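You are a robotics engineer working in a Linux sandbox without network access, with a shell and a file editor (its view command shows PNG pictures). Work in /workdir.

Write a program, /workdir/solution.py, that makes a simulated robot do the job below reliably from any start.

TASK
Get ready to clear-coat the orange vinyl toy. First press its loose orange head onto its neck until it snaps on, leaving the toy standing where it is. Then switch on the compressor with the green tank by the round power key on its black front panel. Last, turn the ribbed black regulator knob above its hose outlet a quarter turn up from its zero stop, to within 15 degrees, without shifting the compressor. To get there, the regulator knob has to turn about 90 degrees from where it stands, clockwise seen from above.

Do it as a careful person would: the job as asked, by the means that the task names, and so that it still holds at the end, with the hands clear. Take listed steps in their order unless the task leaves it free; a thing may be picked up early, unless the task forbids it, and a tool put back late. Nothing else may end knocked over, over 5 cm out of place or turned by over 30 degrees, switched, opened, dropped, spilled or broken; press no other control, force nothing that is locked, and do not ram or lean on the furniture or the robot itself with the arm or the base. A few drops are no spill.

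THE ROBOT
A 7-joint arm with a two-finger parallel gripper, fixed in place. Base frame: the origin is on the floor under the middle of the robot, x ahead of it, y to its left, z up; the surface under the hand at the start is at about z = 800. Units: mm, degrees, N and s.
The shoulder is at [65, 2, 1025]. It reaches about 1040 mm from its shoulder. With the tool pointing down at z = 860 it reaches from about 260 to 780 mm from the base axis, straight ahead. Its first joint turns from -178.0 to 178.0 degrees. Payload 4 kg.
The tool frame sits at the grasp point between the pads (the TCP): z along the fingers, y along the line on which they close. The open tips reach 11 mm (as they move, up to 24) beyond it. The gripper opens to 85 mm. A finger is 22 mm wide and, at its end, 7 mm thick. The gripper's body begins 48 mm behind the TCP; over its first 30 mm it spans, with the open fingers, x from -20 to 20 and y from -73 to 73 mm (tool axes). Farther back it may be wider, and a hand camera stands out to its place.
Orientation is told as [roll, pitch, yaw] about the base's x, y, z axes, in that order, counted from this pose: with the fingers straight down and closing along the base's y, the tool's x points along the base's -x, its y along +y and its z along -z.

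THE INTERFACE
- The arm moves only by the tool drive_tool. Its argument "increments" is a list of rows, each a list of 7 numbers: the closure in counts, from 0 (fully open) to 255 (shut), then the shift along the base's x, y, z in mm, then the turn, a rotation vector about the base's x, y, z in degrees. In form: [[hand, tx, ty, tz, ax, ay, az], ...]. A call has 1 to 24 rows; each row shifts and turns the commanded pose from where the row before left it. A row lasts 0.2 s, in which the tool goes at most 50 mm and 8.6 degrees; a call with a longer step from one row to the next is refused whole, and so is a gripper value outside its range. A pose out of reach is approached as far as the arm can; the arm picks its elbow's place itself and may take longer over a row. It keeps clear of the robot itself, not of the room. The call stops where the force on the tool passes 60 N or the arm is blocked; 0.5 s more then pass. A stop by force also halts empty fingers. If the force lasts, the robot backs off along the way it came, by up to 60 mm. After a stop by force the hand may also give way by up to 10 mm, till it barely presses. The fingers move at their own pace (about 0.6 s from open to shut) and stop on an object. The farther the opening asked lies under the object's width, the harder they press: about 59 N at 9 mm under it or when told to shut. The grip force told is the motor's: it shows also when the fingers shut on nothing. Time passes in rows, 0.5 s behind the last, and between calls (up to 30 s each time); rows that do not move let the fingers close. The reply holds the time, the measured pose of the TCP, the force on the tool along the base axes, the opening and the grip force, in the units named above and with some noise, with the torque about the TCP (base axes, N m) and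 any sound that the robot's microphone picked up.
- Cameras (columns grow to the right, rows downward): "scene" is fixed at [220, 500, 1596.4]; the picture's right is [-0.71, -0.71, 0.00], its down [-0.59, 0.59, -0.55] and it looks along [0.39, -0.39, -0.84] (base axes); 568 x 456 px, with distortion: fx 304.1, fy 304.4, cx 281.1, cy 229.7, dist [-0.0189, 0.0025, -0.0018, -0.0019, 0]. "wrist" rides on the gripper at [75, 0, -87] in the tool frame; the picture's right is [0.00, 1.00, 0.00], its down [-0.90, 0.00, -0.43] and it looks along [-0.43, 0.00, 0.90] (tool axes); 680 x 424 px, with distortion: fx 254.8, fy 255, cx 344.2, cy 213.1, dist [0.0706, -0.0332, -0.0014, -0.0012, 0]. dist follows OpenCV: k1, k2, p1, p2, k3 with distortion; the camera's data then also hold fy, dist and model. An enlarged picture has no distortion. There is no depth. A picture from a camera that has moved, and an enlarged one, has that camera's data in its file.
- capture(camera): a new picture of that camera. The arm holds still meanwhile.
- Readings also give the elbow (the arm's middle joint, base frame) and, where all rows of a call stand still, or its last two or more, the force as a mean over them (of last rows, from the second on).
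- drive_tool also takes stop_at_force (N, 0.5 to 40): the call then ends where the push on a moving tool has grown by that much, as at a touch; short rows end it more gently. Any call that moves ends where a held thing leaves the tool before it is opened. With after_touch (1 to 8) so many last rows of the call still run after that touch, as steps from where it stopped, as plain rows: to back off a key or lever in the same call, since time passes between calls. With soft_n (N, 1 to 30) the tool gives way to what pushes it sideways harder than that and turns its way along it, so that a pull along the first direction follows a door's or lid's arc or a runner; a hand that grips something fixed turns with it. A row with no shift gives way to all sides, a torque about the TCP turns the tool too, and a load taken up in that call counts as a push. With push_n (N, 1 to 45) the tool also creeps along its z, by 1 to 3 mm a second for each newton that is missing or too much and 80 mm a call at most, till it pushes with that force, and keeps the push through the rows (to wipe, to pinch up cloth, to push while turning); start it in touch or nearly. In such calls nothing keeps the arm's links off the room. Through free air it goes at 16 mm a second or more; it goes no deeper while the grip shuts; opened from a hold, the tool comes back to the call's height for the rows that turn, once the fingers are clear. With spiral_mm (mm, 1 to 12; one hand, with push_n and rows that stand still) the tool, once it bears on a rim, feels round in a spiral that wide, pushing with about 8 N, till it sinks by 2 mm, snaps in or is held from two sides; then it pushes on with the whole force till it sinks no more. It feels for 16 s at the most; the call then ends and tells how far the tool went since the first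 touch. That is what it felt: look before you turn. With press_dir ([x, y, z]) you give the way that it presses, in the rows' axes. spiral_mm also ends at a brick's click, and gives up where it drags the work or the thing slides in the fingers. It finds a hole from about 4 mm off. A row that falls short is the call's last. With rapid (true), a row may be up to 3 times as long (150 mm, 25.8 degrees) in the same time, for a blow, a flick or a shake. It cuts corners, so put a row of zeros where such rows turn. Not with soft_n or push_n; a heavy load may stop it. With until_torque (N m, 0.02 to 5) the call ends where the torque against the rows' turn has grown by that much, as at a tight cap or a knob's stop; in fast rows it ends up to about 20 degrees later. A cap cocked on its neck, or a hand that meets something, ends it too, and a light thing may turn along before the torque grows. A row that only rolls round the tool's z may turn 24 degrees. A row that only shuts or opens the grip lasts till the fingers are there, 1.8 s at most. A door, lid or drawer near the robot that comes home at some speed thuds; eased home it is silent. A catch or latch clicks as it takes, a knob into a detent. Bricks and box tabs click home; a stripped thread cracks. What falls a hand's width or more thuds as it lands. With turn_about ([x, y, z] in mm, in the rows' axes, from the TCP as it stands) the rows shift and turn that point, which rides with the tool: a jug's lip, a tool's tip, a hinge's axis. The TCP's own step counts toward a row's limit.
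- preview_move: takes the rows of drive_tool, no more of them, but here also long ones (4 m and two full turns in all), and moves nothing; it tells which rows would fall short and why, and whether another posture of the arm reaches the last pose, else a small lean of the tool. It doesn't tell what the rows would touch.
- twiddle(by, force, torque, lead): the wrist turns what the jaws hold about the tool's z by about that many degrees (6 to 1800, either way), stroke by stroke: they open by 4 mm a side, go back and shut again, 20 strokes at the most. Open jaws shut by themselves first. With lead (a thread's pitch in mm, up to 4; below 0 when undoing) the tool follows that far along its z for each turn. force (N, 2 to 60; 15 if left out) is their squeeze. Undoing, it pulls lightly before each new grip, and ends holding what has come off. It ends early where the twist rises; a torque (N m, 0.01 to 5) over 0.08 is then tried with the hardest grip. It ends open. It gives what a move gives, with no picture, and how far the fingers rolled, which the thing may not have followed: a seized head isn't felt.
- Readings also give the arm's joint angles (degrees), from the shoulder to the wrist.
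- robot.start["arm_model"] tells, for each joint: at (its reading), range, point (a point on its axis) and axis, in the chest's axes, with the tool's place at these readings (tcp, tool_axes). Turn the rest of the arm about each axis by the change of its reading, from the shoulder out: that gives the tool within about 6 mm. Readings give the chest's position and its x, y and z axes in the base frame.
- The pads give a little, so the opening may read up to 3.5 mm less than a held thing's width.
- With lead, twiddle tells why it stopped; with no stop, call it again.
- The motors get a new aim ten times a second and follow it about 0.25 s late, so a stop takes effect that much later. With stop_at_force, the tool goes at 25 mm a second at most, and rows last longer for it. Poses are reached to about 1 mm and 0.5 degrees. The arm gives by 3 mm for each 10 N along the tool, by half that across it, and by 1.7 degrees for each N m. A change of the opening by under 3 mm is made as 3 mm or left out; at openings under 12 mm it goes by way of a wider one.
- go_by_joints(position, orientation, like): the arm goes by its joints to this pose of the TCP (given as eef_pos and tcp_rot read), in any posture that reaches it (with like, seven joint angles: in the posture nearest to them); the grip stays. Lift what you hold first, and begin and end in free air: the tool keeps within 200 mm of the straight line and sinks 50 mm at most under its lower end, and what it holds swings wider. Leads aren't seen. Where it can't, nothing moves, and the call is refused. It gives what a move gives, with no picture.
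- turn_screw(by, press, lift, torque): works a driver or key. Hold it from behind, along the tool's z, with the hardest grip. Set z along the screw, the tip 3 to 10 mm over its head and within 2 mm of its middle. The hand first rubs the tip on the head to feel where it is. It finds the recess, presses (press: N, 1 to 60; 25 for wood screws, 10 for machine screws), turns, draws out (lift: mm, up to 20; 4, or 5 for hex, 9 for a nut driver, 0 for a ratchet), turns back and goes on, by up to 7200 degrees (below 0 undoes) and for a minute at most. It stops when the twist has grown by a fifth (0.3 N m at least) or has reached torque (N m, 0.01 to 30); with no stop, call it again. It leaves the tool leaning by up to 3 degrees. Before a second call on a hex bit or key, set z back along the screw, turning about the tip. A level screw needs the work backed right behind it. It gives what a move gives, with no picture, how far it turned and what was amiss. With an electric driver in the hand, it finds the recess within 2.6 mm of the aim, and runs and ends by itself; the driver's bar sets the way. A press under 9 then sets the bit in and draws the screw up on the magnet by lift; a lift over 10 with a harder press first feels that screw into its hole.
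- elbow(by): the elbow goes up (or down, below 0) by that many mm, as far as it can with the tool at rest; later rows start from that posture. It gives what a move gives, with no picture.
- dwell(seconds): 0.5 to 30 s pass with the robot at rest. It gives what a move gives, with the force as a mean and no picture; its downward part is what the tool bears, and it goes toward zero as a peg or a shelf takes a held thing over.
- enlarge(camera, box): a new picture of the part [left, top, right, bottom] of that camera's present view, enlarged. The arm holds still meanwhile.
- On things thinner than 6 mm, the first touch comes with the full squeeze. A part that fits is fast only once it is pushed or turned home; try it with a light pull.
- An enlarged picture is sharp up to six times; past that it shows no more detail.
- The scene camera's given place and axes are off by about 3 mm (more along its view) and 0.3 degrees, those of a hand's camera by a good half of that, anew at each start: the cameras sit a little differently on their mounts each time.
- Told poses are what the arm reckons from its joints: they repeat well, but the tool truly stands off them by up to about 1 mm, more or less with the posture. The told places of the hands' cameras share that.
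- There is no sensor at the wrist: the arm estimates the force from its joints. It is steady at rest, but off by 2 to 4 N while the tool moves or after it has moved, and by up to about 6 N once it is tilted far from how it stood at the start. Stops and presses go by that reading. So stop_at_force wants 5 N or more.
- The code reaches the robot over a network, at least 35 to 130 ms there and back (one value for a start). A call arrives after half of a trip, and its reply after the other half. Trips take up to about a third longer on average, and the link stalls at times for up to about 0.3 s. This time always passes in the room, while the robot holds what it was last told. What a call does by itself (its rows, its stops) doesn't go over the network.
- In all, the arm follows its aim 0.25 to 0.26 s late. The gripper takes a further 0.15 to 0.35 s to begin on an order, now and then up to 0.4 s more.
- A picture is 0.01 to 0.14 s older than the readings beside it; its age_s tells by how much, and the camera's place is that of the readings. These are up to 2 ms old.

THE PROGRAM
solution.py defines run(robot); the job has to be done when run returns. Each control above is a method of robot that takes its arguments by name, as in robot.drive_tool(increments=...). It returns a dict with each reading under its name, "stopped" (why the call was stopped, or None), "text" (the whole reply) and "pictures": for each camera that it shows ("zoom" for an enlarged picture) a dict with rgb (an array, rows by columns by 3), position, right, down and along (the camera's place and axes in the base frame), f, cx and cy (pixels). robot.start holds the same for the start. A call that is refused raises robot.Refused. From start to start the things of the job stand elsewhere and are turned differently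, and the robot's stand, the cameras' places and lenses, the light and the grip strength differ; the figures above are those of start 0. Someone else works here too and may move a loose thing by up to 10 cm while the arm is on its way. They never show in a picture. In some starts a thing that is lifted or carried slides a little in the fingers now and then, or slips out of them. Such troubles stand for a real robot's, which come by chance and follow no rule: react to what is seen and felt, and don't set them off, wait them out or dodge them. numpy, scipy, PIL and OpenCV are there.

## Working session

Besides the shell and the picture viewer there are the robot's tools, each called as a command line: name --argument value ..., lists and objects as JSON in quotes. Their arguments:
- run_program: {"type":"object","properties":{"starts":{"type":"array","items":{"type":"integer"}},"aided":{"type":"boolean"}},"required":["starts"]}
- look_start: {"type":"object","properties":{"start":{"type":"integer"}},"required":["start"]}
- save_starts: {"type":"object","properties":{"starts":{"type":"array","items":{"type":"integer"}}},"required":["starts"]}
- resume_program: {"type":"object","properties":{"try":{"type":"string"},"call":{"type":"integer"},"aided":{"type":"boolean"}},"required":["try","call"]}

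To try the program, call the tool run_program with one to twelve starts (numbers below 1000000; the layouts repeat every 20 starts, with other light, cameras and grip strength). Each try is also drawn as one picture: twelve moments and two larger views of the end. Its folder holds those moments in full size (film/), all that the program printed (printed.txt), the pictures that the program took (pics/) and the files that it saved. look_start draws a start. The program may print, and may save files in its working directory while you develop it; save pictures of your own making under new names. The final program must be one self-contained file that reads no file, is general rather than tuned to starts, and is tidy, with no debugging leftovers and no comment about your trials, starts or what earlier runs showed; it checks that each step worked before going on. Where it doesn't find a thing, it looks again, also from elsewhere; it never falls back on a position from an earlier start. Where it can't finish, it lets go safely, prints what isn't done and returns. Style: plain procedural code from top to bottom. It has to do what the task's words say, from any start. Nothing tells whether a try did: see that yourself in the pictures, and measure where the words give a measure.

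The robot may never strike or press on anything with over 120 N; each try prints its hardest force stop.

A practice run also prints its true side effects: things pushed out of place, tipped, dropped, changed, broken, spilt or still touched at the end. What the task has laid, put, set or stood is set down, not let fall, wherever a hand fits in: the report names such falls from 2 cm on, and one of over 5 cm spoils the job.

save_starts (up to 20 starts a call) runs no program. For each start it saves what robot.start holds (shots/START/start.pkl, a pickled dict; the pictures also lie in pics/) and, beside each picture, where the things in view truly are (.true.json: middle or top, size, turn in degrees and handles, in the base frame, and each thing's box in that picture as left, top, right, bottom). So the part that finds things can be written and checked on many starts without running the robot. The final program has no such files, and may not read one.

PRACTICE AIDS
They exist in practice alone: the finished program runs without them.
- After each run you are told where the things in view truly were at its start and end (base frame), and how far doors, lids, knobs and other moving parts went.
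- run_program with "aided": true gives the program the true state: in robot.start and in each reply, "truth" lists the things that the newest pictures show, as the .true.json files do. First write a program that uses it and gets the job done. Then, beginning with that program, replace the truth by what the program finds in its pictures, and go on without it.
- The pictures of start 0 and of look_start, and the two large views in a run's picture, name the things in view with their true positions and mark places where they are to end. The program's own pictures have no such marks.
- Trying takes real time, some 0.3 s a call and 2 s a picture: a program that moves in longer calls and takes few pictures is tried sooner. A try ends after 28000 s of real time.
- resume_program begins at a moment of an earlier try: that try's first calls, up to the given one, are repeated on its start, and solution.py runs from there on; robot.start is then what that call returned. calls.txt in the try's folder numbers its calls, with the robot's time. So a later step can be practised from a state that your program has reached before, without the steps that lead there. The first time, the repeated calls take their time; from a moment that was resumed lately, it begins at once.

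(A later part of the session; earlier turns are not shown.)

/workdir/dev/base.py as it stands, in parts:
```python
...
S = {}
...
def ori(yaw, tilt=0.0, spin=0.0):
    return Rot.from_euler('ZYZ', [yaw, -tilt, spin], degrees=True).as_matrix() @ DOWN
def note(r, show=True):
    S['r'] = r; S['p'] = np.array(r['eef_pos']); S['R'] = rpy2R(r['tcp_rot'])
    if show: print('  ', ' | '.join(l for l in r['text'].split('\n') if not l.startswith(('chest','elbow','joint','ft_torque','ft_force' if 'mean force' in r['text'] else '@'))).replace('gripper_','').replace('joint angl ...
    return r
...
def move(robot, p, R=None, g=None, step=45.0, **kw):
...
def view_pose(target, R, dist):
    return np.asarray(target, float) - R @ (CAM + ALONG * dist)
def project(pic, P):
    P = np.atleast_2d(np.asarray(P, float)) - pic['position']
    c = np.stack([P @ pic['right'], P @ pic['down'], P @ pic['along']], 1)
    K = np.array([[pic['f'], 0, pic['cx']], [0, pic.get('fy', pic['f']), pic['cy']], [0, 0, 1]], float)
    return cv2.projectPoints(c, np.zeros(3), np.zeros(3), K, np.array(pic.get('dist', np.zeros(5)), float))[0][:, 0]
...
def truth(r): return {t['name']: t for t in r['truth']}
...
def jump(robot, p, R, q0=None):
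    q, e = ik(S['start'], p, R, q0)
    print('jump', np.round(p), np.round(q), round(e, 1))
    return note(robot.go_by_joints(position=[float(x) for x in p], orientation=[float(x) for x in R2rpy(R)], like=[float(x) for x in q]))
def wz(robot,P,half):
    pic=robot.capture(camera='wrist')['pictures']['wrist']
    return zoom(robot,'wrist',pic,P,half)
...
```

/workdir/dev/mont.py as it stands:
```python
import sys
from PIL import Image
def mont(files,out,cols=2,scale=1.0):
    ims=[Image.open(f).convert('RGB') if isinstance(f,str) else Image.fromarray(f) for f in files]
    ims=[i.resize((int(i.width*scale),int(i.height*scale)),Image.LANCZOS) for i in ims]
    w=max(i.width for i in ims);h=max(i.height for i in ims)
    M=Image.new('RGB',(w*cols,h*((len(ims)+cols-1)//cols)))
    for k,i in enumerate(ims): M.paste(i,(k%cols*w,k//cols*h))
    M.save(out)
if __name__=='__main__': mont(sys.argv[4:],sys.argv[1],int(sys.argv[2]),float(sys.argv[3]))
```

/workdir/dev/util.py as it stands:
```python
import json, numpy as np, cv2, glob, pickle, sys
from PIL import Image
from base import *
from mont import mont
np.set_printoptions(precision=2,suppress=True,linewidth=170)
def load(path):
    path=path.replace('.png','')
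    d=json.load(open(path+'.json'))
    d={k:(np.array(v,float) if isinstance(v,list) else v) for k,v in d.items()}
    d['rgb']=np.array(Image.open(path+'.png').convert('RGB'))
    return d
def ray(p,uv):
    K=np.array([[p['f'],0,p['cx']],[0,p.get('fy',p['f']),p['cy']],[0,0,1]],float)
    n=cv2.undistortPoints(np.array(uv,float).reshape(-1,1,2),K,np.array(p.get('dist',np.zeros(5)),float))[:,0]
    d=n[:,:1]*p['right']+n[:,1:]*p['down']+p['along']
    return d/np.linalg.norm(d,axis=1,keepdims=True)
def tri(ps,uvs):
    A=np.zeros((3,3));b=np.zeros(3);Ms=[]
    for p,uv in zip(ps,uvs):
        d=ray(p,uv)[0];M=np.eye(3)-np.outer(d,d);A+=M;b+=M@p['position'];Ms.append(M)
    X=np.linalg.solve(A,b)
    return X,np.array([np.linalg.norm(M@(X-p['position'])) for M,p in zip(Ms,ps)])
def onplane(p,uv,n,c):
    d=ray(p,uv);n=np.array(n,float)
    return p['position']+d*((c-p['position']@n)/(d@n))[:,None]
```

View /workdir/m.png

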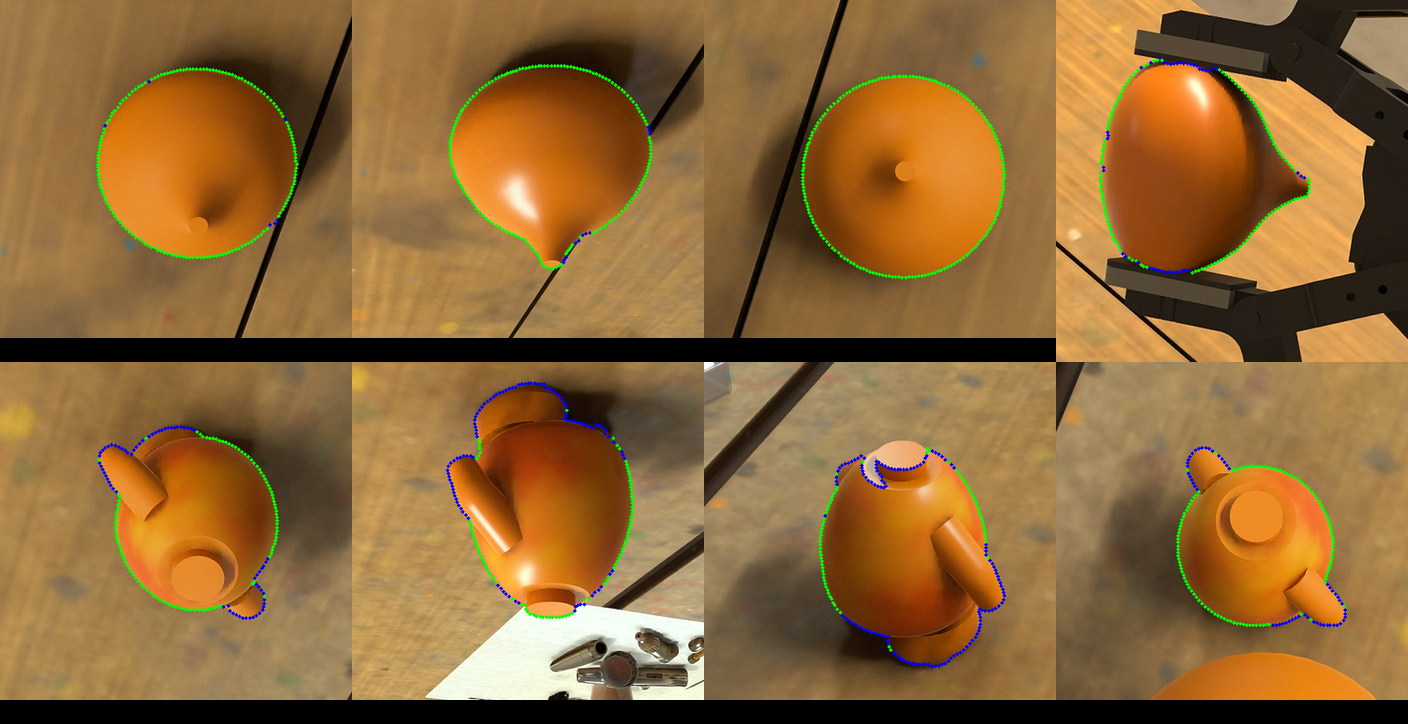

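save_starts --starts '[20,21,22,23,24,25,26,27,28,29,30,31,32,33,34,35,36,37,38,39]'

```text
shots/20: start.pkl, pics/000_scene.true.json, pics/000_wrist.true.json
shots/21: start.pkl, pics/000_scene.true.json, pics/000_wrist.true.json
shots/22: start.pkl, pics/000_scene.true.json, pics/000_wrist.true.json
shots/23: start.pkl, pics/000_scene.true.json, pics/000_wrist.true.json
shots/24: start.pkl, pics/000_scene.true.json, pics/000_wrist.true.json
shots/25: start.pkl, pics/000_scene.true.json, pics/000_wrist.true.json
shots/26: start.pkl, pics/000_scene.true.json, pics/000_wrist.true.json
shots/27: start.pkl, pics/000_scene.true.json, pics/000_wrist.true.json
shots/28: start.pkl, pics/000_scene.true.json, pics/000_wrist.true.json
shots/29: start.pkl, pics/000_scene.true.json, pics/000_wrist.true.json
shots/30: start.pkl, pics/000_scene.true.json, pics/000_wrist.true.json
shots/31: start.pkl, pics/000_scene.true.json, pics/000_wrist.true.json
shots/32: start.pkl, pics/000_scene.true.json, pics/000_wrist.true.json
shots/33: start.pkl, pics/000_scene.true.json, pics/000_wrist.true.json
shots/34: start.pkl, pics/000_scene.true.json, pics/000_wrist.true.json
shots/35: start.pkl, pics/000_scene.true.json, pics/000_wrist.true.json
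shots/36: start.pkl, pics/000_scene.true.json, pics/000_wrist.true.json
shots/37: start.pkl, pics/000_scene.true.json, pics/000_wrist.true.json
shots/38: start.pkl, pics/000_scene.true.json, pics/000_wrist.true.json
shots/39: start.pkl, pics/000_scene.true.json, pics/000_wrist.true.json
```

save_starts --starts '[40,41,42,43,44,45,46,47,48,49,50,51,52,53,54,55,56,57,58,59]'

```text
shots/40: start.pkl, pics/000_scene.true.json, pics/000_wrist.true.json
shots/41: start.pkl, pics/000_scene.true.json, pics/000_wrist.true.json
shots/42: start.pkl, pics/000_scene.true.json, pics/000_wrist.true.json
shots/43: start.pkl, pics/000_scene.true.json, pics/000_wrist.true.json
shots/44: start.pkl, pics/000_scene.true.json, pics/000_wrist.true.json
shots/45: start.pkl, pics/000_scene.true.json, pics/000_wrist.true.json
shots/46: start.pkl, pics/000_scene.true.json, pics/000_wrist.true.json
shots/47: start.pkl, pics/000_scene.true.json, pics/000_wrist.true.json
shots/48: start.pkl, pics/000_scene.true.json, pics/000_wrist.true.json
shots/49: start.pkl, pics/000_scene.true.json, pics/000_wrist.true.json
shots/50: start.pkl, pics/000_scene.true.json, pics/000_wrist.true.json
shots/51: start.pkl, pics/000_scene.true.json, pics/000_wrist.true.json
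shots/52: start.pkl, pics/000_scene.true.json, pics/000_wrist.true.json
shots/53: start.pkl, pics/000_scene.true.json, pics/000_wrist.true.json
shots/54: start.pkl, pics/000_scene.true.json, pics/000_wrist.true.json
shots/55: start.pkl, pics/000_scene.true.json, pics/000_wrist.true.json
shots/56: start.pkl, pics/000_scene.true.json, pics/000_wrist.true.json
shots/57: start.pkl, pics/000_scene.true.json, pics/000_wrist.true.json
shots/58: start.pkl, pics/000_scene.true.json, pics/000_wrist.true.json
shots/59: start.pkl, pics/000_scene.true.json, pics/000_wrist.true.json
```

```bash
cd /workdir; cat dev/base.py > solution.py; cat >> solution.py <<'EOF'
def run(robot):
    S['start']=robot.start
    note(robot.start,False); S['g']=0
    toy=np.array([740,251,831.]); head=np.array([490,130,824.])
    jump(robot,[450,150,1100],ori(20,0,180))
    log=[]
    def shot(tag,P,half):
        note(robot.dwell(seconds=0.5),False)
        q=wz(robot,P,half); log.append((tag,q,S['R'].copy()))
    for P,tag,views in ((head,'head',[(17,0,190),(-30,25,190),(17,30,170),(70,30,190),(90,55,220),(-50,45,240)]),
                        (toy,'toy',[(20,20,190),(20,45,180),(-15,55,190),(20,72,220),(60,65,220),(60,35,190)])):
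        for az,t,d in views:
            R=ori(az,t,180); p=view_pose(P,R,d); p[2]=max(p[2],915)
            move(robot,p,R); shot(tag,P,45)
    move(robot,[500,250,1050],ori(40,70,180))
    C=np.array([430,587,990.])
    for az,t,d in [(60,70,230),(90,90,200),(90,70,190),(115,70,200),(110,55,200),(75,55,200)]:
        R=ori(az,t,180); p=view_pose(C,R,d)
        move(robot,p,R); shot('panel',C,62)
    move(robot,[500,250,1050],ori(40,70,180))
    jump(robot,[450,150,1050],ori(17,30,180))
    for tilt,h in ((30,75),(-10,75),(-40,75)):
        t=truth(robot.capture(camera='scene')).get('orange toy head')
        if t is None or t['tilt']>20: break
        H=np.array(t['centre'])-[0,0,6]
        R=ori(17,30,180)
        move(robot,H+[0,0,100],R,g=0); move(robot,H-R[:,2]*5,R,step=20)
        note(robot.drive_tool(increments=[[255,0,0,0,0,0,0]]*2),False); S['g']=255
        move(robot,S['p']+[0,0,h]); move(robot,[490,130,829+h],ori(17,tilt,180))
        note(robot.drive_tool(increments=[[0,0,0,0,0,0,0]]*2),False); S['g']=0
        for k in range(3):
            t=truth(robot.capture(camera='scene')).get('orange toy head'); print('DROP',tilt,t)
            robot.dwell(seconds=2)
        move(robot,S['p']+[0,0,50],R)
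    if t:
        for az,tt,d in [(17,30,190),(-30,35,190),(70,35,190)]:
            R=ori(az,tt,180); move(robot,view_pose(t['centre'],R,d),R); shot('lying',np.array(t['centre']),50)
    pickle.dump(log,open('views.pkl','wb'))
    print('\n'*1500)
EOF
```

```text
(no output)
```

run_program --starts '[20]' --aided true

```text
start 20: the program ran to its end; ended at 105 s after 103 calls; force stops 0; side effects: toy orange/cap tipped; picture: runs/011_start20/film.png
truly, at the start (base frame, mm): orange vinyl toy middle [740.0, 251.0, 831.0], turned 60.0 degrees; compressor power key middle [369.0, 586.0, 965.0], slid to -0.0 (shut 0.0, open 2.0); regulator knob middle [500.0, 591.0, 984.0], turned to 0.0 degrees (shut 0.0, open 280.0); orange toy head middle [490.0, 130.0, 828.0], turned 0.0 degrees
truly, at the end (base frame, mm): orange vinyl toy middle [740.0, 251.0, 831.0], turned 60.0 degrees; compressor power key middle [369.0, 586.0, 965.0], slid to -0.0 (shut 0.0, open 2.0); regulator knob middle [500.0, 591.0, 984.0], turned to 0.0 degrees (shut 0.0, open 280.0); orange toy head middle [602.0, 129.0, 820.0], turned 164.0 degrees; air hose middle [452.0, 395.0, 813.0]; whole airbrush middle [450.0, 414.0, 877.0], turned 0.0 degrees; airbrush stand middle [440.0, 425.0, 846.0], turned 0.0 degrees; needle case middle [855.0, 434.0, 808.0], turned 159.0 degrees
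truly, parts that move: compressor power key slides from 0 (shut) to 2 (open) mm: -0 at the start, -0 to -0 on the way, -0 at the end; regulator knob turns from 0 (shut) to 280 (open) degrees: 0 at the start, 0 to 0 on the way, 0 at the end; spray trigger slides from 0 (shut) to 3 (open) mm: -0 at the start, -0 to -0 on the way, -0 at the end; drain lever turns from 0 (shut) to 90 (open) degrees: -0 at the start, -0 to -0 on the way, -0 at the end; mixer pad slides from 0 (shut) to 3 (open) mm: -0 at the start, -0 to -0 on the way, -0 at the end
 'centre': [602.0, 129.0, 820.0], 'size': [59.0, 59.0, 56.0], 'yaw': 164.0, 'tilt': 129, 'foot_top_z': [776.0, 864.0]}
DROP 30 {'name': 'orange toy head', 'centre': [602.0, 129.0, 820.0], 'size': [59.0, 59.0, 56.0], 'yaw': 164.0, 'tilt': 129, 'foot_top_z': [776.0, 864.0]}
DROP 30 {'name': 'orange toy head', 'centre': [602.0, 129.0, 820.0], 'size': [59.0, 59.0, 56.0], 'yaw': 164.0, 'tilt': 129, 'foot_top_z': [776.0, 864.0]}
   t: 94.2 | eef_pos: [489.6, 129.7, 954.3] | tcp_rot: [0.1, 30.0, -163.0] | ft_force: [0.8, 0.6, -0.7] | width: 85.1 | force: 0.1 | STOP None
   t: 95.6 | eef_pos: [568.2, 118.4, 895.7] | tcp_rot: [0.0, 30.0, -163.0] | ft_force: [0.6, 1.7, -0.5] | width: 85.1 | force: 0.1 | STOP None
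   t: 98.7 | eef_pos: [564.2, 149.9, 893.6] | tcp_rot: [-0.4, 34.9, 149.8] | ft_force: [-0.2, -1.6, 0.9] | width: 85.1 | force: 0.0 | STOP None
   t: 103.4 | eef_pos: [586.6, 88.9, 892.9] | tcp_rot: [0.3, 35.0, -109.5] | ft_force: [0.2, 1.1, 0.4] | width: 85.1 | force: 0.1 | STOP None
```

```bash
cd /workdir; grep -h -E "DROP|reach|stopped" runs/009*/printed.txt | cut -c1-260; ls runs/009*
```

```text
grep: runs/009*/printed.txt: No such file or directory
ls: cannot access 'runs/009*': No such file or directory
```

```bash
cd /workdir; grep -h -E "reach|stopped" runs/011*/printed.txt | cut -c1-260; cat > dev/a_shapes.py <<'EOF'
"""Snap the toy's head on, switch the compressor on, turn its regulator up by a quarter.

Lengths are in mm and angles in degrees. A pose is a pair (place, rotation matrix).
Things are spotted by colour and then located by fitting their outlines to picture edges.
"""
import cv2
import numpy as np
from scipy.interpolate import PchipInterpolator
from scipy.ndimage import map_coordinates, maximum_filter
from scipy.optimize import least_squares
from scipy.spatial.transform import Rotation

UP = np.array([0.0, 0.0, 1.0])
BENCH_Z = 800.0

# The turned parts of the toy, as (height, radius) from their foot up.
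HEAD_PROFILE = [(0, 8.7), (2, 15.6), (5, 22.3), (10, 26.7), (16, 29.0), (22, 29.5), (28, 27.2),
                (34, 23.5), (39, 18.9), (43, 13.0), (47, 8.2), (51, 5.0), (56, 2.5)]
BODY_PROFILE = [(9, 12.0), (11, 17.5), (15, 21.8), (20, 24.0), (27, 24.5), (34, 24.0), (41, 22.0),
                (48, 19.2), (53, 15.7), (57, 10.5)]
HEAD_WAIST = 22.0
HEAD_WIDTH = 59.0
NECK_HEIGHT = 62.0
NECK_RADIUS = 6.5

# The compressor, from the point between its two displays: x to the right, y inward, z up.
PANEL_HEIGHT = 198.5
DISPLAY_X = (-31.0, 31.0)
DISPLAY_HALF = (20.0, 11.0)
KEY_FACE = np.array([-31.0, -2.5, -33.5])
KNOB_TOP = np.array([100.0, 4.5, -1.5])
EOF
cat > dev/b_vision.py <<'EOF'


# ---------------------------------------------------------------- geometry and cameras

def unit(v):
    return v / np.maximum(np.linalg.norm(v, axis=-1, keepdims=True), 1e-9)


def spin(vector):
    return Rotation.from_rotvec(vector, degrees=True).as_matrix()


def spin_of(matrix):
    return Rotation.from_matrix(matrix).as_rotvec(degrees=True)


def swing(a, b):
    """The least rotation that takes direction a to direction b."""
    across = np.cross(a, b)
    return spin(unit(across) * np.degrees(np.arctan2(np.linalg.norm(across), a @ b)))


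def wrap(angle):
    return (angle + 180.0) % 360.0 - 180.0


def bearing(v):
    return np.degrees(np.arctan2(v[1], v[0]))


def level(angle):
    return spin(UP * angle)[:, 0]


def lean(axis):
    return np.degrees(np.arccos(np.clip(axis[2], -1, 1)))


def circle(count):
    t = np.arange(count) * 2 * np.pi / count
    return np.stack([np.cos(t), np.sin(t), 0 * t], 1)


def sphere(count):
    """Evenly spread directions, from straight up to straight down."""
    k = np.arange(count)
    z = 1 - (2 * k + 1) / count
    t = k * np.pi * (3 - np.sqrt(5))
    return np.stack([np.sqrt(1 - z * z) * np.cos(t), np.sqrt(1 - z * z) * np.sin(t), z], 1)


def project(pic, points):
    rel = np.asarray(points, float) - pic["position"]
    depth = np.maximum(rel @ pic["along"], 1.0)
    x, y = rel @ pic["right"] / depth, rel @ pic["down"] / depth
    if "dist" in pic:
        k1, k2, p1, p2, k3 = pic["dist"]
        x, y = np.clip(x, -3, 3), np.clip(y, -3, 3)
        r2 = np.minimum(x * x + y * y, 3.0)
        gain = 1 + r2 * (k1 + r2 * (k2 + r2 * k3))
        x, y = (x * gain + 2 * p1 * x * y + p2 * (r2 + 2 * x * x),
                y * gain + 2 * p2 * x * y + p1 * (r2 + 2 * y * y))
    return np.stack([pic["cx"] + pic["f"] * x, pic["cy"] + pic.get("fy", pic["f"]) * y], -1)


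def cast(pic, pixels, height):
    """Where the rays through these pixels of an enlarged picture reach a height."""
    xy = (np.asarray(pixels, float) - [pic["cx"], pic["cy"]]) / pic["f"]
    rays = xy[..., :1] * pic["right"] + xy[..., 1:] * pic["down"] + pic["along"]
    return pic["position"] + rays * (height - pic["position"][2]) / rays[..., 2:]


def in_view(pic, points, border=0):
    rows, columns = pic["rgb"].shape[:2]
    uv = project(pic, points)
    return np.all((uv >= border) & (uv <= [columns - 1 - border, rows - 1 - border]), -1)


def sample(pic, image, points):
    uv = project(pic, points)
    return np.stack([map_coordinates(image[..., k], [uv[..., 1], uv[..., 0]], order=1, mode="nearest")
                     for k in range(image.shape[2])], -1)


# ---------------------------------------------------------------- outlines
# An outline function takes the eye's place in the thing's own frame. It gives points on the
# edges seen from there and, for each, the direction across the edge.

def smooth_profile(profile, origin):
    heights, radii = np.array(profile, float).T
    fine = np.linspace(heights[0], heights[-1], 57)
    return np.stack([fine - origin, PchipInterpolator(heights, radii)(fine)], 1)


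HEAD = smooth_profile(HEAD_PROFILE, HEAD_WAIST)
BULB, SPIKE = HEAD[:44], HEAD[47:]
BODY = smooth_profile(BODY_PROFILE, NECK_HEIGHT)


def contour(shape, eye, count):
    """The silhouette of a convex turned shape."""
    middle = shape[:, 0].mean()
    sight = eye - UP * middle
    ring = circle(count) @ swing(UP, unit(sight)).T
    sine = np.zeros((count, 1))
    for _ in range(4):
        normals = ring * np.sqrt(1 - sine ** 2) + unit(sight) * sine
        flat = normals * [1, 1, 0]
        reach = np.outer(np.linalg.norm(flat, axis=1), shape[:, 1]) + np.outer(normals[:, 2], shape[:, 0] - middle)
        sine = np.minimum(reach.max(1, keepdims=True) / np.linalg.norm(sight), 0.9)
    touch = shape[reach.argmax(1)]
    return UP * touch[:, :1] + unit(flat) * touch[:, 1:], normals


def rim(height, radius, eye, count):
    out = circle(count)
    points = UP * height + out * radius
    return points, unit(np.cross(np.cross(UP, out), eye - points))


def flanks(shape, eye):
    """The two side edges of a cone, where they stand out."""
    heights, radii = shape.T
    slope = np.gradient(radii, heights)
    cosine = (radii + slope * (eye[2] - heights)) / max(np.hypot(eye[0], eye[1]), 1e-6)
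    keep = np.tile(np.flatnonzero(abs(cosine) < 0.9), 2)
    side = np.repeat([-1, 1], len(keep) // 2)
    t = np.arctan2(eye[1], eye[0]) + side * np.arccos(cosine[keep])
    out = np.stack([np.cos(t), np.sin(t), 0 * t], 1)
    return UP * heights[keep, None] + out * radii[keep, None], unit(out - UP * slope[keep, None])


def unhidden(shape, eye, points, normals):
    path = points[:, None] + unit(eye - points)[:, None] * np.arange(3, 60, 3)[:, None]
    radii = np.interp(path[..., 2], shape[:, 0], shape[:, 1], left=0, right=0)
    free = np.all(np.hypot(path[..., 0], path[..., 1]) >= radii, 1)
    return points[free], normals[free]


def joined(*parts):
    return np.vstack([p[0] for p in parts]), np.vstack([p[1] for p in parts])


def bulb_outline(eye):
    return contour(BULB, eye, 90)


def tip_outline(eye):
    return unhidden(BULB, eye, *joined(rim(*HEAD[-1], eye, 20), flanks(SPIKE, eye)))


def head_outline(eye):
    return joined(bulb_outline(eye), tip_outline(eye))


def neck_outline(eye):
    return rim(0.0, NECK_RADIUS, eye, 36)


def toy_outline(eye):
    return joined(contour(BODY, eye, 80), neck_outline(eye), rim(*BODY[-1], eye, 24))


def display_corners():
    """The corners of both displays, each clockwise from its upper left."""
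    w, h = DISPLAY_HALF
    return np.array([[[x - w, 0, h], [x + w, 0, h], [x + w, 0, -h], [x - w, 0, -h]] for x in DISPLAY_X])


def panel_outline(eye):
    corners = display_corners()
    sides = (np.roll(corners, -1, 1) - corners).reshape(-1, 1, 3)
    points = corners.reshape(-1, 1, 3) + sides * np.linspace(0.06, 0.94, 12)[:, None]
    return points.reshape(-1, 3), unit(np.cross(sides, eye - points)).reshape(-1, 3)


# ---------------------------------------------------------------- fitting outlines to edges

def placed(outline, pose, pic):
    place, turn = pose
    points, normals = outline((pic["position"] - place) @ turn)
    return points @ turn.T + place, normals @ turn.T


def slopes(pic, blur):
    """Gradients of brightness and of two colour ratios, in units of their usual size."""
    blur = max(0.8, round(blur, 1))
    known = pic.setdefault("slopes", {})
    if blur not in known:
        r, g, b = cv2.split(np.log(cv2.GaussianBlur(pic["rgb"].astype(np.float32), (0, 0), blur) + 20))
        layers = cv2.merge([(r + g) / 2, r - g, r - b])
        both = np.stack([cv2.Sobel(layers, -1, 1, 0), cv2.Sobel(layers, -1, 0, 1)], 2)
        usual = np.median(abs(both[::4, ::4]), (0, 1, 2)) + 0.004
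        known[blur] = (both / usual).reshape(*layers.shape[:2], 6)
    return known[blur]


def edge_strength(pic, points, normals, blur=0.8):
    """How strongly the picture changes at these points across the edge rather than along it."""
    s = sample(pic, slopes(pic, blur), points)
    n = unit(np.stack([normals @ pic["right"], normals @ pic["down"]], -1))
    across = np.linalg.norm(s[..., :3] * n[..., :1] + s[..., 3:] * n[..., 1:], axis=-1)
    along = np.linalg.norm(s[..., :3] * n[..., 1:] - s[..., 3:] * n[..., :1], axis=-1)
    return np.maximum(across - 1.5 * along, 0) * in_view(pic, points, 2), across


def belief(strength):
    return strength ** 2 / (strength ** 2 + 16.0)


def pixel_size(pic, place):
    return max((place - pic["position"]) @ pic["along"], 1.0) / pic["f"]


def edge_offsets(pic, points, normals, reach):
    """How far the likeliest edge lies from each outline point, and how much it is trusted."""
    pixel = pixel_size(pic, points.mean(0))
    reach = max(reach, 2 * pixel)
    steps = np.linspace(-reach, reach, 2 * int(min(reach / pixel * 2, 30)) + 1)
    strength, across = edge_strength(pic, points[:, None] + normals[:, None] * steps[:, None], normals[:, None])
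    before, here, after = across[:, :-2], across[:, 1:-1], across[:, 2:]
    strength = strength[:, 1:-1] * (here >= before) * (here > after)
    best = (np.sqrt(strength) * np.exp(-(steps[1:-1] / reach) ** 2)).argmax(1)
    pick = np.arange(len(points)), best
    fine = 0.5 * (before - after)[pick] / np.minimum((before - 2 * here + after)[pick], -1e-6)
    return steps[best + 1] + np.clip(fine, -1, 1) * (steps[1] - steps[0]), belief(strength[pick])


def support(outline, pose, pics):
    """For each outline point, from 0 to 1, whether the pictures have an edge there."""
    found = [np.zeros(1)]
    for pic in pics:
        points, normals = placed(outline, pose, pic)
        if len(points):
            offsets, trust = edge_offsets(pic, points, normals, 0.7)
            found.append(trust * (abs(offsets) < max(0.45, pixel_size(pic, pose[0]))))
    return np.concatenate(found)


def slide(outline, pose, pic, reach):
    """Shift the outline across the view to where it meets the most edges."""
    points, normals = placed(outline, pose, pic)
    steps = np.arange(-reach, reach + 0.1, 1.25)
    grid = np.stack(np.meshgrid(steps, steps, [0.0]), -1).reshape(-1, 3)
    shifts = grid @ swing(UP, unit(pic["position"] - pose[0])).T
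    strength, _ = edge_strength(pic, points[::2] + shifts[:, None], normals[::2], 0.5 / pixel_size(pic, pose[0]))
    return pose[0] + shifts[belief(strength / 2).sum(1).argmax()], pose[1]


def refine(outline, pose, pics, reaches, tilts=False):
    """Draw the outline onto the edges near it, looking less far in each round."""
    place, turn = pose
    for reach in reaches:
        axes = turn[:, :2] if tilts else np.zeros((3, 0))
        rows, offsets, trust = [], [], []
        for pic in pics:
            points, normals = placed(outline, (place, turn), pic)
            offset, weight = edge_offsets(pic, points, normals, reach)
            rows.append(np.hstack([normals, np.radians(np.cross(points - place, normals) @ axes)]))
            offsets.append(offset)
            trust.append(weight)
        step = robust_step(np.vstack(rows), np.concatenate(offsets), np.concatenate(trust), reach, 0.02)
        place, turn = place + step[:3], spin(axes @ step[3:]) @ turn
    return place, turn


def robust_step(rows, offsets, trust, reach, damping):
    step = np.zeros(rows.shape[1])
    for scale in (0.6, 0.4, 0.25, 0.25):
        weights = trust / (1 + ((offsets - rows @ step) / (scale * reach)) ** 2) ** 2
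        normal = rows.T @ (rows * weights[:, None]) + np.eye(len(step)) * damping
        step = np.linalg.solve(normal, rows.T @ (weights * offsets))
    return step
EOF
cat > t.py <<'EOF'
import sys; sys.path.insert(0,'dev')
import pickle
from mont import mont
exec(open('dev/a_shapes.py').read()+open('dev/b_vision.py').read())
np.set_printoptions(precision=2,suppress=True,linewidth=170)
V=pickle.load(open('runs/011_start20/views.pkl','rb'))
X={'head':(head_outline,[490,130,822.]),'toy':(toy_outline,[740,251,862.]),'panel':(panel_outline,[400,586.5,998.5])}
ims=[]
for tag,p,R in V:
    if tag not in X: continue
    o,x=X[tag]; x=np.array(x)
    pose=slide(o,(x,np.eye(3)),p,6); pose=refine(o,pose,[p],(2.5,1.5,1,.6,.6))
    print(tag,pose[0]-x,(pose[0]-x)@R,support(o,pose,[p]).mean(), p.keys() if not ims else '')
    ims.append(0)
EOF
python3 t.py
```

```text
   t: 26.5 | eef_pos: [471.7, 106.9, 923.7] | tcp_rot: [-5.5, 50.7, -152.4] | ft_force: [1.3, 2.8, -0.9] | width: 85.1 | force: 0.1 | out of reach, approached as far as the arm can: row 8 (row 8: joint 4 at its end (1 is at the shoulder); short by 4.0 mm and 4
head [ 2.75 -1.52  2.93] [ 2.17  2.27 -2.93] 0.9347972867925207 dict_keys(['position', 'right', 'down', 'along', 'f', 'cx', 'cy', 'age_s', 'rgb', 'slopes'])
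head [ 0.22 -1.71  3.41] [ 2.41  1.36 -2.64] 0.9389908349958421 
head [ 0.65 -1.87  3.49] [ 1.8   1.97 -2.99] 0.9401135727283843 
head [ 1.72 -1.93  3.29] [ 0.58  2.27 -3.46] 0.9190037375856983 
head [ 1.86 -3.81  2.88] [ 0.19  1.86 -4.77] 0.9290481742833673 
head [ 0.2  -2.81  3.66] [ 2.12  2.26 -3.42] 0.9335669182539695 
toy [ 1.38 -1.95  2.23] [ 1.37  2.3  -1.87] 0.6149481429118371 
toy [ 0.44 -2.4   0.38] [-0.02  2.4  -0.55] 0.6628168847457843 
toy [-0.6  -1.3   0.68] [ 0.41  1.41 -0.59] 0.6234079579243456 
toy [-2.38 -3.53  2.33] [ 1.18  2.5  -3.99] 0.5356380661978883 
toy [ 0.63 -2.8   0.14] [-0.77  1.95 -1.96] 0.5706089765083437 
toy [ 1.28 -2.1   1.21] [-0.27  2.15 -1.68] 0.601455028503827 
panel [ 0.44 -3.58  0.87] [-0.18  2.18 -3.  ] 0.9815134927262587 
panel [ 1.59 -3.84 -0.51] [-0.5   1.59 -3.85] 0.9809890442605739 
panel [ 1.92 -3.6   0.9 ] [-0.38  1.91 -3.7 ] 0.9831266570211863 
panel [ 2.72 -3.23  0.9 ] [-0.57  1.13 -4.13] 0.9835814572886249 
panel [ 2.69 -2.58  1.22] [-0.91  1.63 -3.44] 0.9806338448108144 
panel [ 1.42 -2.8   1.43] [-0.16  2.09 -2.74] 0.9817506511113798 
```

```bash
cd /workdir; cat > t.py <<'EOF'
import sys; sys.path.insert(0,'dev')
import pickle
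from util import load, mont, ori
exec(open('dev/a_shapes.py').read()+open('dev/b_vision.py').read())
np.set_printoptions(precision=2,suppress=True,linewidth=170)
V=[v for v in pickle.load(open('runs/011_start20/views.pkl','rb')) if v[0]!='lying']
extra=[('head',load('runs/002_start0/pics/007_zoom'),None),('toy',load('runs/002_start0/pics/016_zoom'),None),('toy',load('runs/005_start0/pics/006_zoom'),None),('head',load('runs/005_start0/pics/014_zoom'),None),('head',load('runs/005_start0/pics/032_zoom'),'side'),('head',load('runs/005_start0/pics/023_zoom'),'side2')]
V+=extra
X0={'head':np.array([490,130,822.]),'toy':np.array([740,251,862.]),'panel':np.array([400,586.5,998.5])}
O={'head':head_outline,'toy':toy_outline,'panel':panel_outline}
hp=np.array(HEAD_PROFILE,float); bp=np.array(BODY_PROFILE,float)
nh,nb=len(hp),len(bp)
def setp(x):
    global HEAD,BULB,SPIKE,BODY,NECK_RADIUS,DISPLAY_X,DISPLAY_HALF
    HEAD=smooth_profile(np.c_[hp[:,0],x[:nh]],22.); BULB,SPIKE=HEAD[:44],HEAD[47:]
    hs=bp[:,0].copy(); hs[-1]=x[nh+nb+1]
    BODY=smooth_profile(np.c_[hs,x[nh:nh+nb]],62.); NECK_RADIUS=x[nh+nb]
    a,b,c=x[nh+nb+2:nh+nb+5]; DISPLAY_X=(-a,a); DISPLAY_HALF=(b,c)
x=np.r_[hp[:,1],bp[:,1],6.5,57,31,20,11]; m=len(x); x0=x.copy()
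poses=[]
for tag,p,R in V:
    pose=(X0[tag],np.eye(3))
    if isinstance(R,str):
        Rr=ori(30,90,45 if R=='side' else 180); pose=(np.array([560,290,1200])+Rr[:,2]*7,Rr@ori(17,30,180).T)
    pose=slide(O[tag],pose,p,8); poses.append(refine(O[tag],pose,[p],(3,2.5,1.5,1,.6,.6),isinstance(R,str)))
g=np.zeros(15); tags=list(X0)
for it,reach in enumerate((2.5,2,1.5,1.2,1,1,.8,.6,.6,.6)):
    N=m+15+5*len(V); A=[];B=[];W=[]; PA=[];PB=[]
    for i,((tag,p,R),pose) in enumerate(zip(V,poses)):
        setp(x); pts,n=placed(O[tag],pose,p); off,w=edge_offsets(p,pts,n,reach)
        J=np.zeros((len(pts),N))
        for k in range(m):
            y=x.copy(); y[k]+=0.002; setp(y); q,_=placed(O[tag],pose,p)
            if len(q)==len(pts): J[:,k]=np.clip(((q-pts)*n).sum(1)/0.002,-1.5,1.5)
        o=m+15+5*i; J[:,o:o+3]=n
        if isinstance(R,str): J[:,o+3:o+5]=np.radians(np.cross(pts-pose[0],n)@pose[1][:,:2])
        A.append(J);B.append(off);W.append(w)
        if isinstance(R,np.ndarray):
            t=tags.index(tag); r=pose[0]-p['position']; S=np.radians(np.cross(R.T,r).T)
            P=np.zeros((3,N)); P[:,o:o+3]=np.eye(3); P[:,m:m+3]=R; P[:,m+3:m+6]=S; P[:,m+6+3*t:m+9+3*t]=-np.eye(3)
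            PA.append(P*0.5); PB.append(-0.5*(pose[0]+R@g[:3]+S@g[3:6]-X0[tag]-g[6+3*t:9+3*t]))
    P=np.eye(N)[:m]; PA.append(P*0.06); PB.append(0.06*(x0-x))
    for a,hs in ((0,hp[:,0]),(nh,bp[:,0])):
        D=np.diff(np.diff(np.diff(np.eye(N)[a:a+len(hs)],axis=0)/np.diff(hs)[:,None],axis=0),axis=0); PA.append(D*0.5); PB.append(-0.5*D[:,:m]@x)
    P=np.eye(N)[m+3:m+6]; PA.append(P); PB.append(-g[3:6])
    A=np.vstack(A);B=np.concatenate(B);W=np.concatenate(W);PA=np.vstack(PA);PB=np.concatenate(PB)
    s=np.zeros(N)
    for sc in (.6,.4,.3,.3):
        w=W/(1+((B-A@s)/(sc*reach))**2)**2
        s=np.linalg.solve(A.T@(A*w[:,None])+PA.T@PA+1e-3*np.eye(N),A.T@(w*B)+PA.T@PB)
    x+=s[:m]; g+=s[m:m+15]
    for i in range(len(V)):
        o=m+15+5*i; poses[i]=(poses[i][0]+s[o:o+3],spin(poses[i][1][:,:2]@s[o+3:o+5])@poses[i][1])
setp(x)
print(list(zip(hp[:,0].tolist(),x[:nh].round(2).tolist()))); print(list(zip(bp[:,0].tolist(),x[nh:nh+nb].round(2).tolist()))); print(x[nh+nb:]); print(g.reshape(-1,3)); print(2*PB[:54].reshape(-1,3).std(0))
ims=[]
for (tag,p,R),pose in zip(V,poses):
    s=support(O[tag],pose,[p])[1:]; print(tag,round(s.mean(),2),end='; ')
    im=p['rgb'].copy()
    for uv,e in zip(project(p,placed(O[tag],pose,p)[0]),s): cv2.circle(im,tuple(np.int32(np.round(uv))),2,(0,255,0) if e>.5 else (0,0,255),-1)
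    ims.append(im[20:400,130:530])
mont([ims[i] for i in (4,7,9,10,18,19,22,23)],'m.png',4,0.9)
EOF
time python3 t.py
```

```text
[(0.0, 10.72), (2.0, 17.11), (5.0, 22.85), (10.0, 26.83), (16.0, 29.06), (22.0, 29.59), (28.0, 27.14), (34.0, 23.37), (39.0, 18.57), (43.0, 12.94), (47.0, 8.07), (51.0, 4.9), (56.0, 2.54)]
[(9.0, 14.84), (11.0, 18.35), (15.0, 22.43), (20.0, 23.57), (27.0, 24.26), (34.0, 23.96), (41.0, 21.31), (48.0, 18.92), (53.0, 15.94), (57.0, 10.97)]
[ 7.04 58.18 30.85 20.12 11.23]
[[-1.35 -0.78  3.14]
 [-0.03  0.06 -0.02]
 [ 1.21 -1.22 -0.44]
 [ 0.95 -1.2  -1.01]
 [ 1.19 -0.91 -1.57]]
[0.16 0.16 0.15]
head 0.93; head 0.95; head 0.95; head 0.93; head 0.93; head 0.95; toy 0.81; toy 0.87; toy 0.85; toy 0.85; toy 0.79; toy 0.85; panel 0.99; panel 0.99; panel 0.99; panel 0.99; panel 0.99; panel 0.99; head 0.91; toy 0.81; toy 0.8; head 0.98; head 0.75; head 0.7; 
real	0m5.819s
user	0m6.822s
sys	0m0.304s
```

View /workdir/m.png

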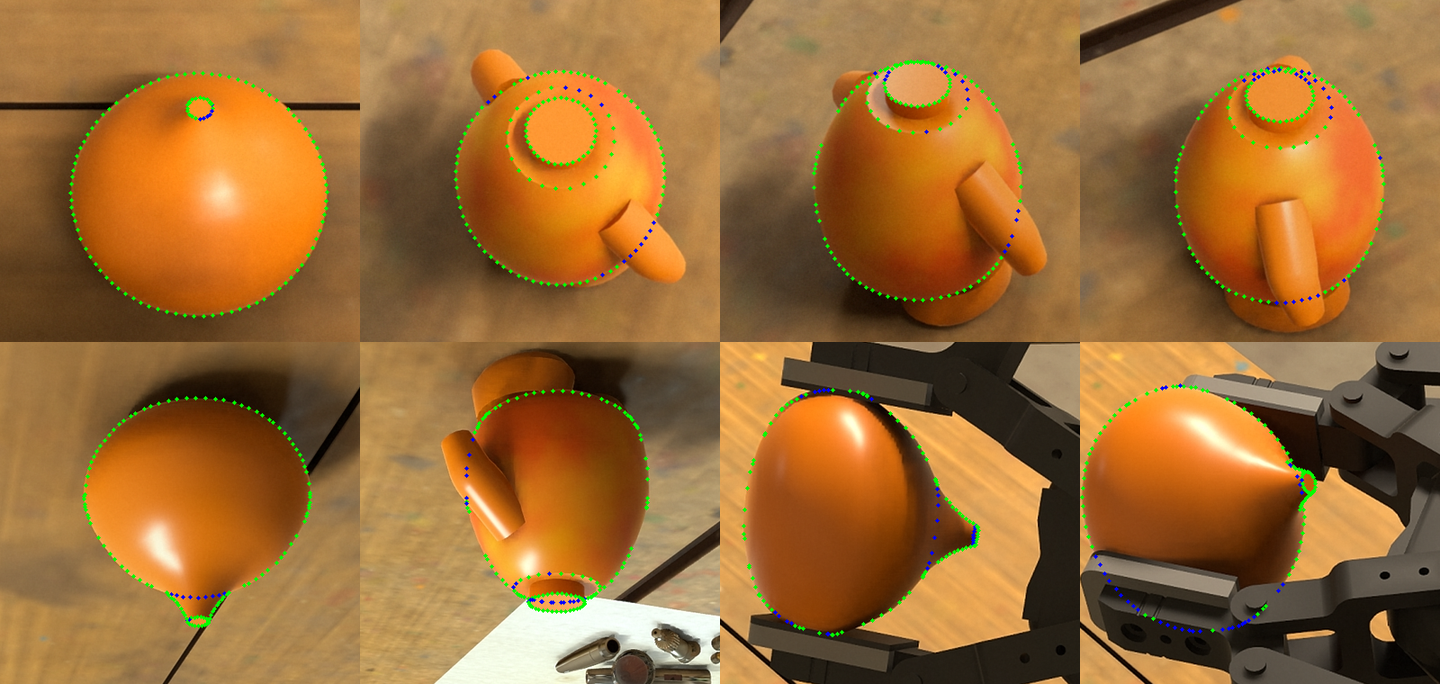

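```bash
cd /workdir; python3 - <<'EOF'
s=open('dev/a_shapes.py').read()
i=s.index('HEAD_PROFILE'); 
s=s[:i]+'''HEAD_PROFILE = [(0, 10.7), (2, 17.1), (5, 22.8), (10, 26.8), (16, 29.1), (22, 29.55), (28, 27.2),
                (34, 23.4), (39, 18.6), (43, 12.9), (47, 8.1), (51, 4.9), (56, 2.5)]
BODY_PROFILE = [(9, 14.8), (11, 18.4), (15, 22.4), (20, 23.6), (27, 24.3), (34, 23.9), (41, 21.6),
                (48, 18.9), (53, 15.9), (58.2, 11.0)]
HEAD_WAIST = 22.0
HEAD_WIDTH = 59.0
NECK_HEIGHT = 62.0
NECK_RADIUS = 7.0

# The compressor, from the point between its two displays: x to the right, y inward, z up.
PANEL_HEIGHT = 198.0
TANK_HEIGHT = 85.0
DISPLAY_X = (-30.85, 30.85)
DISPLAY_HALF = (20.1, 11.2)
KEY_FACE = np.array([-31.0, -2.5, -33.2])
KNOB_TOP = np.array([100.0, 4.2, -0.7])
'''
open('dev/a_shapes.py','w').write(s)
EOF
cat > dev/c_find.py <<'EOF'


# ---------------------------------------------------------------- finding things in pictures

def orangeness(rgb):
    r, g, b = cv2.split(cv2.GaussianBlur(rgb.astype(np.float32), (0, 0), 1.0))
    return (2 * r - g - b) / (r + g + b + 40)


def greenness(rgb):
    smooth = cv2.GaussianBlur(rgb.astype(np.float32), (0, 0), 1.0)
    r, g, b = cv2.split(smooth)
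    return (g - r - 1.5 * np.maximum(b - g, 0) - 0.5 * np.maximum(r - b, 0)) / (r + g + b + 40)


def spots(pic, colour, height, radius, least):
    """Places within reach, at that height, where a blob of that size stands out; best first."""
    step = radius / 3.5
    ticks = np.arange(-1100, 1100, step)
    grid = np.stack(np.meshgrid(ticks, ticks, [height]), -1)[:, :, 0]
    away = np.hypot(grid[..., 0], grid[..., 1])
    valid = (away > 230) & (away < 1100) & in_view(pic, grid, 3) & ((grid - pic["position"]) @ pic["along"] > 60)
    centres = grid[valid]
    if not len(centres):
        return []
    sight = unit(centres - pic["position"])
    first = unit(np.cross(sight, pic["down"]))
    pattern = np.vstack([circle(4) * 0.2, circle(8) * 0.55, circle(12) * 1.6]) * radius
    points = centres[:, None] + pattern[:, :1] * first[:, None] + pattern[:, 1:2] * np.cross(sight, first)[:, None]
    values = sample(pic, colour(pic["rgb"])[..., None], points)[..., 0]
    score = np.zeros(valid.shape)
    score[valid] = values[:, :12].mean(1) - np.sort(values[:, 12:], 1)[:, 6:10].mean(1)
    peaks = (score == maximum_filter(score, 11)) & (score > least)
    return list(grid[peaks][np.argsort(-score[peaks])])
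EOF
cat > dev/layout.py <<'EOF'
import json,numpy as np
def layout(s):
    t={x['name']:x for x in json.load(open(f'/workdir/shots/{s%20}/pics/000_scene.true.json'))['things']}
    yaw={12:-45,13:-90}.get(s%20,0); a=np.radians(yaw); R=np.array([[np.cos(a),-np.sin(a),0],[np.sin(a),np.cos(a),0],[0,0,1]])
    k=np.array(t['regulator knob']['centre'])
    return dict(yaw=yaw,knob=k,toy=np.array(t['orange vinyl toy']['centre']),head=k+R@[-10,-461,-156],tank=k+R@[-75,69,-99],panel=k+R@[-100,-4.2,14])
EOF
cat > t.py <<'EOF'
import sys; sys.path.insert(0,'dev')
import pickle,time
from layout import layout
exec(open('dev/a_shapes.py').read()+open('dev/b_vision.py').read()+open('dev/c_find.py').read().replace("return list(grid[peaks][np.argsort(-score[peaks])])","return list(zip(grid[peaks][np.argsort(-score[peaks])],np.sort(score[peaks])[::-1]))"))
t0=time.time()
for s in range(60):
    L=layout(s); st=pickle.load(open(f'shots/{s}/start.pkl','rb')); o=f'{s}'
    for c in ('scene','wrist'):
        p=st['pictures'][c]
        sp=spots(p,orangeness,828,27,0.04)[:4]
        o+=' |'+''.join(' %s%d'%('H' if np.linalg.norm(x-L['head'])<25 else 'T' if np.linalg.norm(x-L['toy'])<25 else 'x',v*100) for x,v in sp)
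        if c=='scene':
          sp=spots(p,greenness,885,45,0.02)[:3]
          o+=' /'+''.join(' %s%d'%('G' if np.linalg.norm(x-L['tank'])<160 else 'x',v*100) for x,v in sp)
    print(o)
print(time.time()-t0)
EOF
python3 t.py
```

```text
0 | H42 T40 x19 x11 / x18 x12 G12 | T39 x38 H34 x11
1 | T42 H41 x17 x12 / x20 G9 x8 | T45 H41 x29 x19
2 | T32 H26 x24 x21 / x21 x10 G10 | T30 x28 x20 x18
3 | T40 H32 x31 x21 / x18 G12 G10 | H43 T40 x28 x21
4 | T32 x28 x28 x25 / x22 x12 G12 | T38 x20 x19 x18
5 | x34 T32 x24 H24 / x21 G11 G11 | T53 H39 x27 x19
6 | H43 T38 x19 x12 / x19 G14 x9 | T38 x31 H31 x9
7 | H42 T38 x17 x10 / x18 G9 x7 | T47 H39 x31 x20
8 | H39 T39 x19 x10 / x18 G11 x9 | T46 H39 x21 x21
9 | x32 x28 x26 x25 / x20 x13 G12 | T45 H38 x30 x22
10 | T32 x26 x18 H17 / x21 x15 G11 | H40 T37 x30 x20
11 | H40 T40 x16 x10 / x18 G9 x7 | T44 H32 x11 x10
12 | T35 x32 H29 x22 / x20 G11 G8 | H38 T37 x30 x18
13 | H37 T36 x19 x16 / x20 G15 x8 | H39 T37 x31 x16
14 | T42 x30 H28 x26 / x21 x11 G10 | x37 x34 H33 x9
15 | x27 x26 x25 x23 / x21 G11 x11 | T50 H38 x29 x15
16 | T47 x32 H31 x21 / x22 x12 G11 | H40 T38 x27 x14
17 | x33 x28 x25 x22 / x21 G12 x10 | x49 x34 x20 x18
18 | T46 H40 x18 x11 / x20 G15 x13 | x34 T32 H29 x10
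19 | T40 H30 x27 x21 / x22 G11 x10 | T44 H22 x21 x20
20 | H41 T38 x18 x12 / x19 G13 x12 | T40 x37 H30 x10
21 | T40 x30 x27 x27 / x19 G12 G12 | H35 T33 x32 x15
22 | H39 T36 x18 x8 / x18 x9 x9 | T37 x36 H30 x8
23 | x36 T34 H29 x18 / x21 x11 G10 | x20 x18 x16 x16
24 | T33 x25 x24 x22 / x20 x11 G11 | T35 x33 H32 x17
25 | T37 H32 x30 x13 / x19 x12 G12 | T52 H42 x26 x18
26 | H39 T38 x19 x13 / x21 G9 x8 | H40 T37 x34 x19
27 | T36 x31 x28 x27 / x19 G12 x12 | T50 H41 x28 x20
28 | T40 H39 x19 x9 / x19 G9 x8 | T47 H41 x20 x19
29 | x33 x28 x27 x15 / x21 G11 x10 | H30 x30 x27 x9
30 | T40 x32 H29 x15 / x22 G10 x10 | T42 x23 x22 x20
31 | H41 T39 x17 x10 / x19 G9 x8 | T47 H41 x20 x18
32 | T35 x31 H30 x20 / x21 x10 G10 | T38 H35 x30 x19
33 | T34 x33 H33 x16 / G14 x14 G10 | T43 H39 x28 x16
34 | T38 x29 x27 H24 / x23 G11 x11 | x44 H39 x20 x19
35 | T47 H40 x20 x12 / x19 x10 x9 | T49 H35 x34 x21
36 | T38 x26 H24 x22 / x23 G12 x11 | x44 x24 x21 x19
37 | H43 T40 x19 x18 / G18 x15 x9 | T40 H38 x28 x20
38 | T34 x31 H28 x25 / x22 x12 G11 | T44 H39 x23 x20
39 | H41 T37 x22 x18 / x18 G17 x7 | T44 H37 x33 x14
40 | x30 x27 x23 x20 / x22 G11 x10 | T46 x34 x19 x17
41 | T45 x36 H30 x26 / x21 G11 G10 | H39 T38 x33 x15
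42 | H40 T34 x17 x11 / x19 x8 G8 | T38 H33 x32 x9
43 | T40 H39 x19 x16 / x18 x9 x8 | x23 x21 x19 x19
44 | x35 x33 x30 x21 / x20 x12 G12 | x35 x34 H25 x8
45 | T33 x28 x27 x26 / x20 x11 G11 | T51 x26 x21 x18
46 | H39 T38 x20 x11 / x18 G10 G8 | x26 x10 x7 x7
47 | T42 H41 x17 x10 / x19 G10 x8 | T48 H42 x26 x21
48 | T39 x34 H33 x11 / x20 x12 G11 | T47 H39 x32 x19
49 | x31 x27 x25 H23 / x21 G12 x10 | T38 x32 H29 x12
50 | T42 H42 x19 x15 / x20 x9 x7 | T41 H36 x24 x21
51 | T39 x33 H29 x24 / x21 G11 x11 | T43 H37 x30 x21
52 | T34 x30 H27 x16 / x22 G12 G10 | T40 x37 H35 x17
53 | H37 T36 x21 x17 / x18 G13 x8 | T39 x39 H29 x14
54 | T41 H28 x25 x10 / x22 G12 x10 | x39 H38 x20 x20
55 | x35 T30 H27 x26 / x22 x11 G10 | T49 H40 x23 x22
56 | T36 x27 x26 H21 / x21 G11 x10 | T42 x24 x23 x19
57 | H44 T38 x17 x11 / x20 G12 x10 | T41 H41 x31 x16
58 | H41 T40 x19 x13 / x18 G9 G7 | T43 H41 x27 x19
59 | T42 x30 H29 x26 / x20 G14 x11 | T44 H43 x26 x20
10.472147941589355
```

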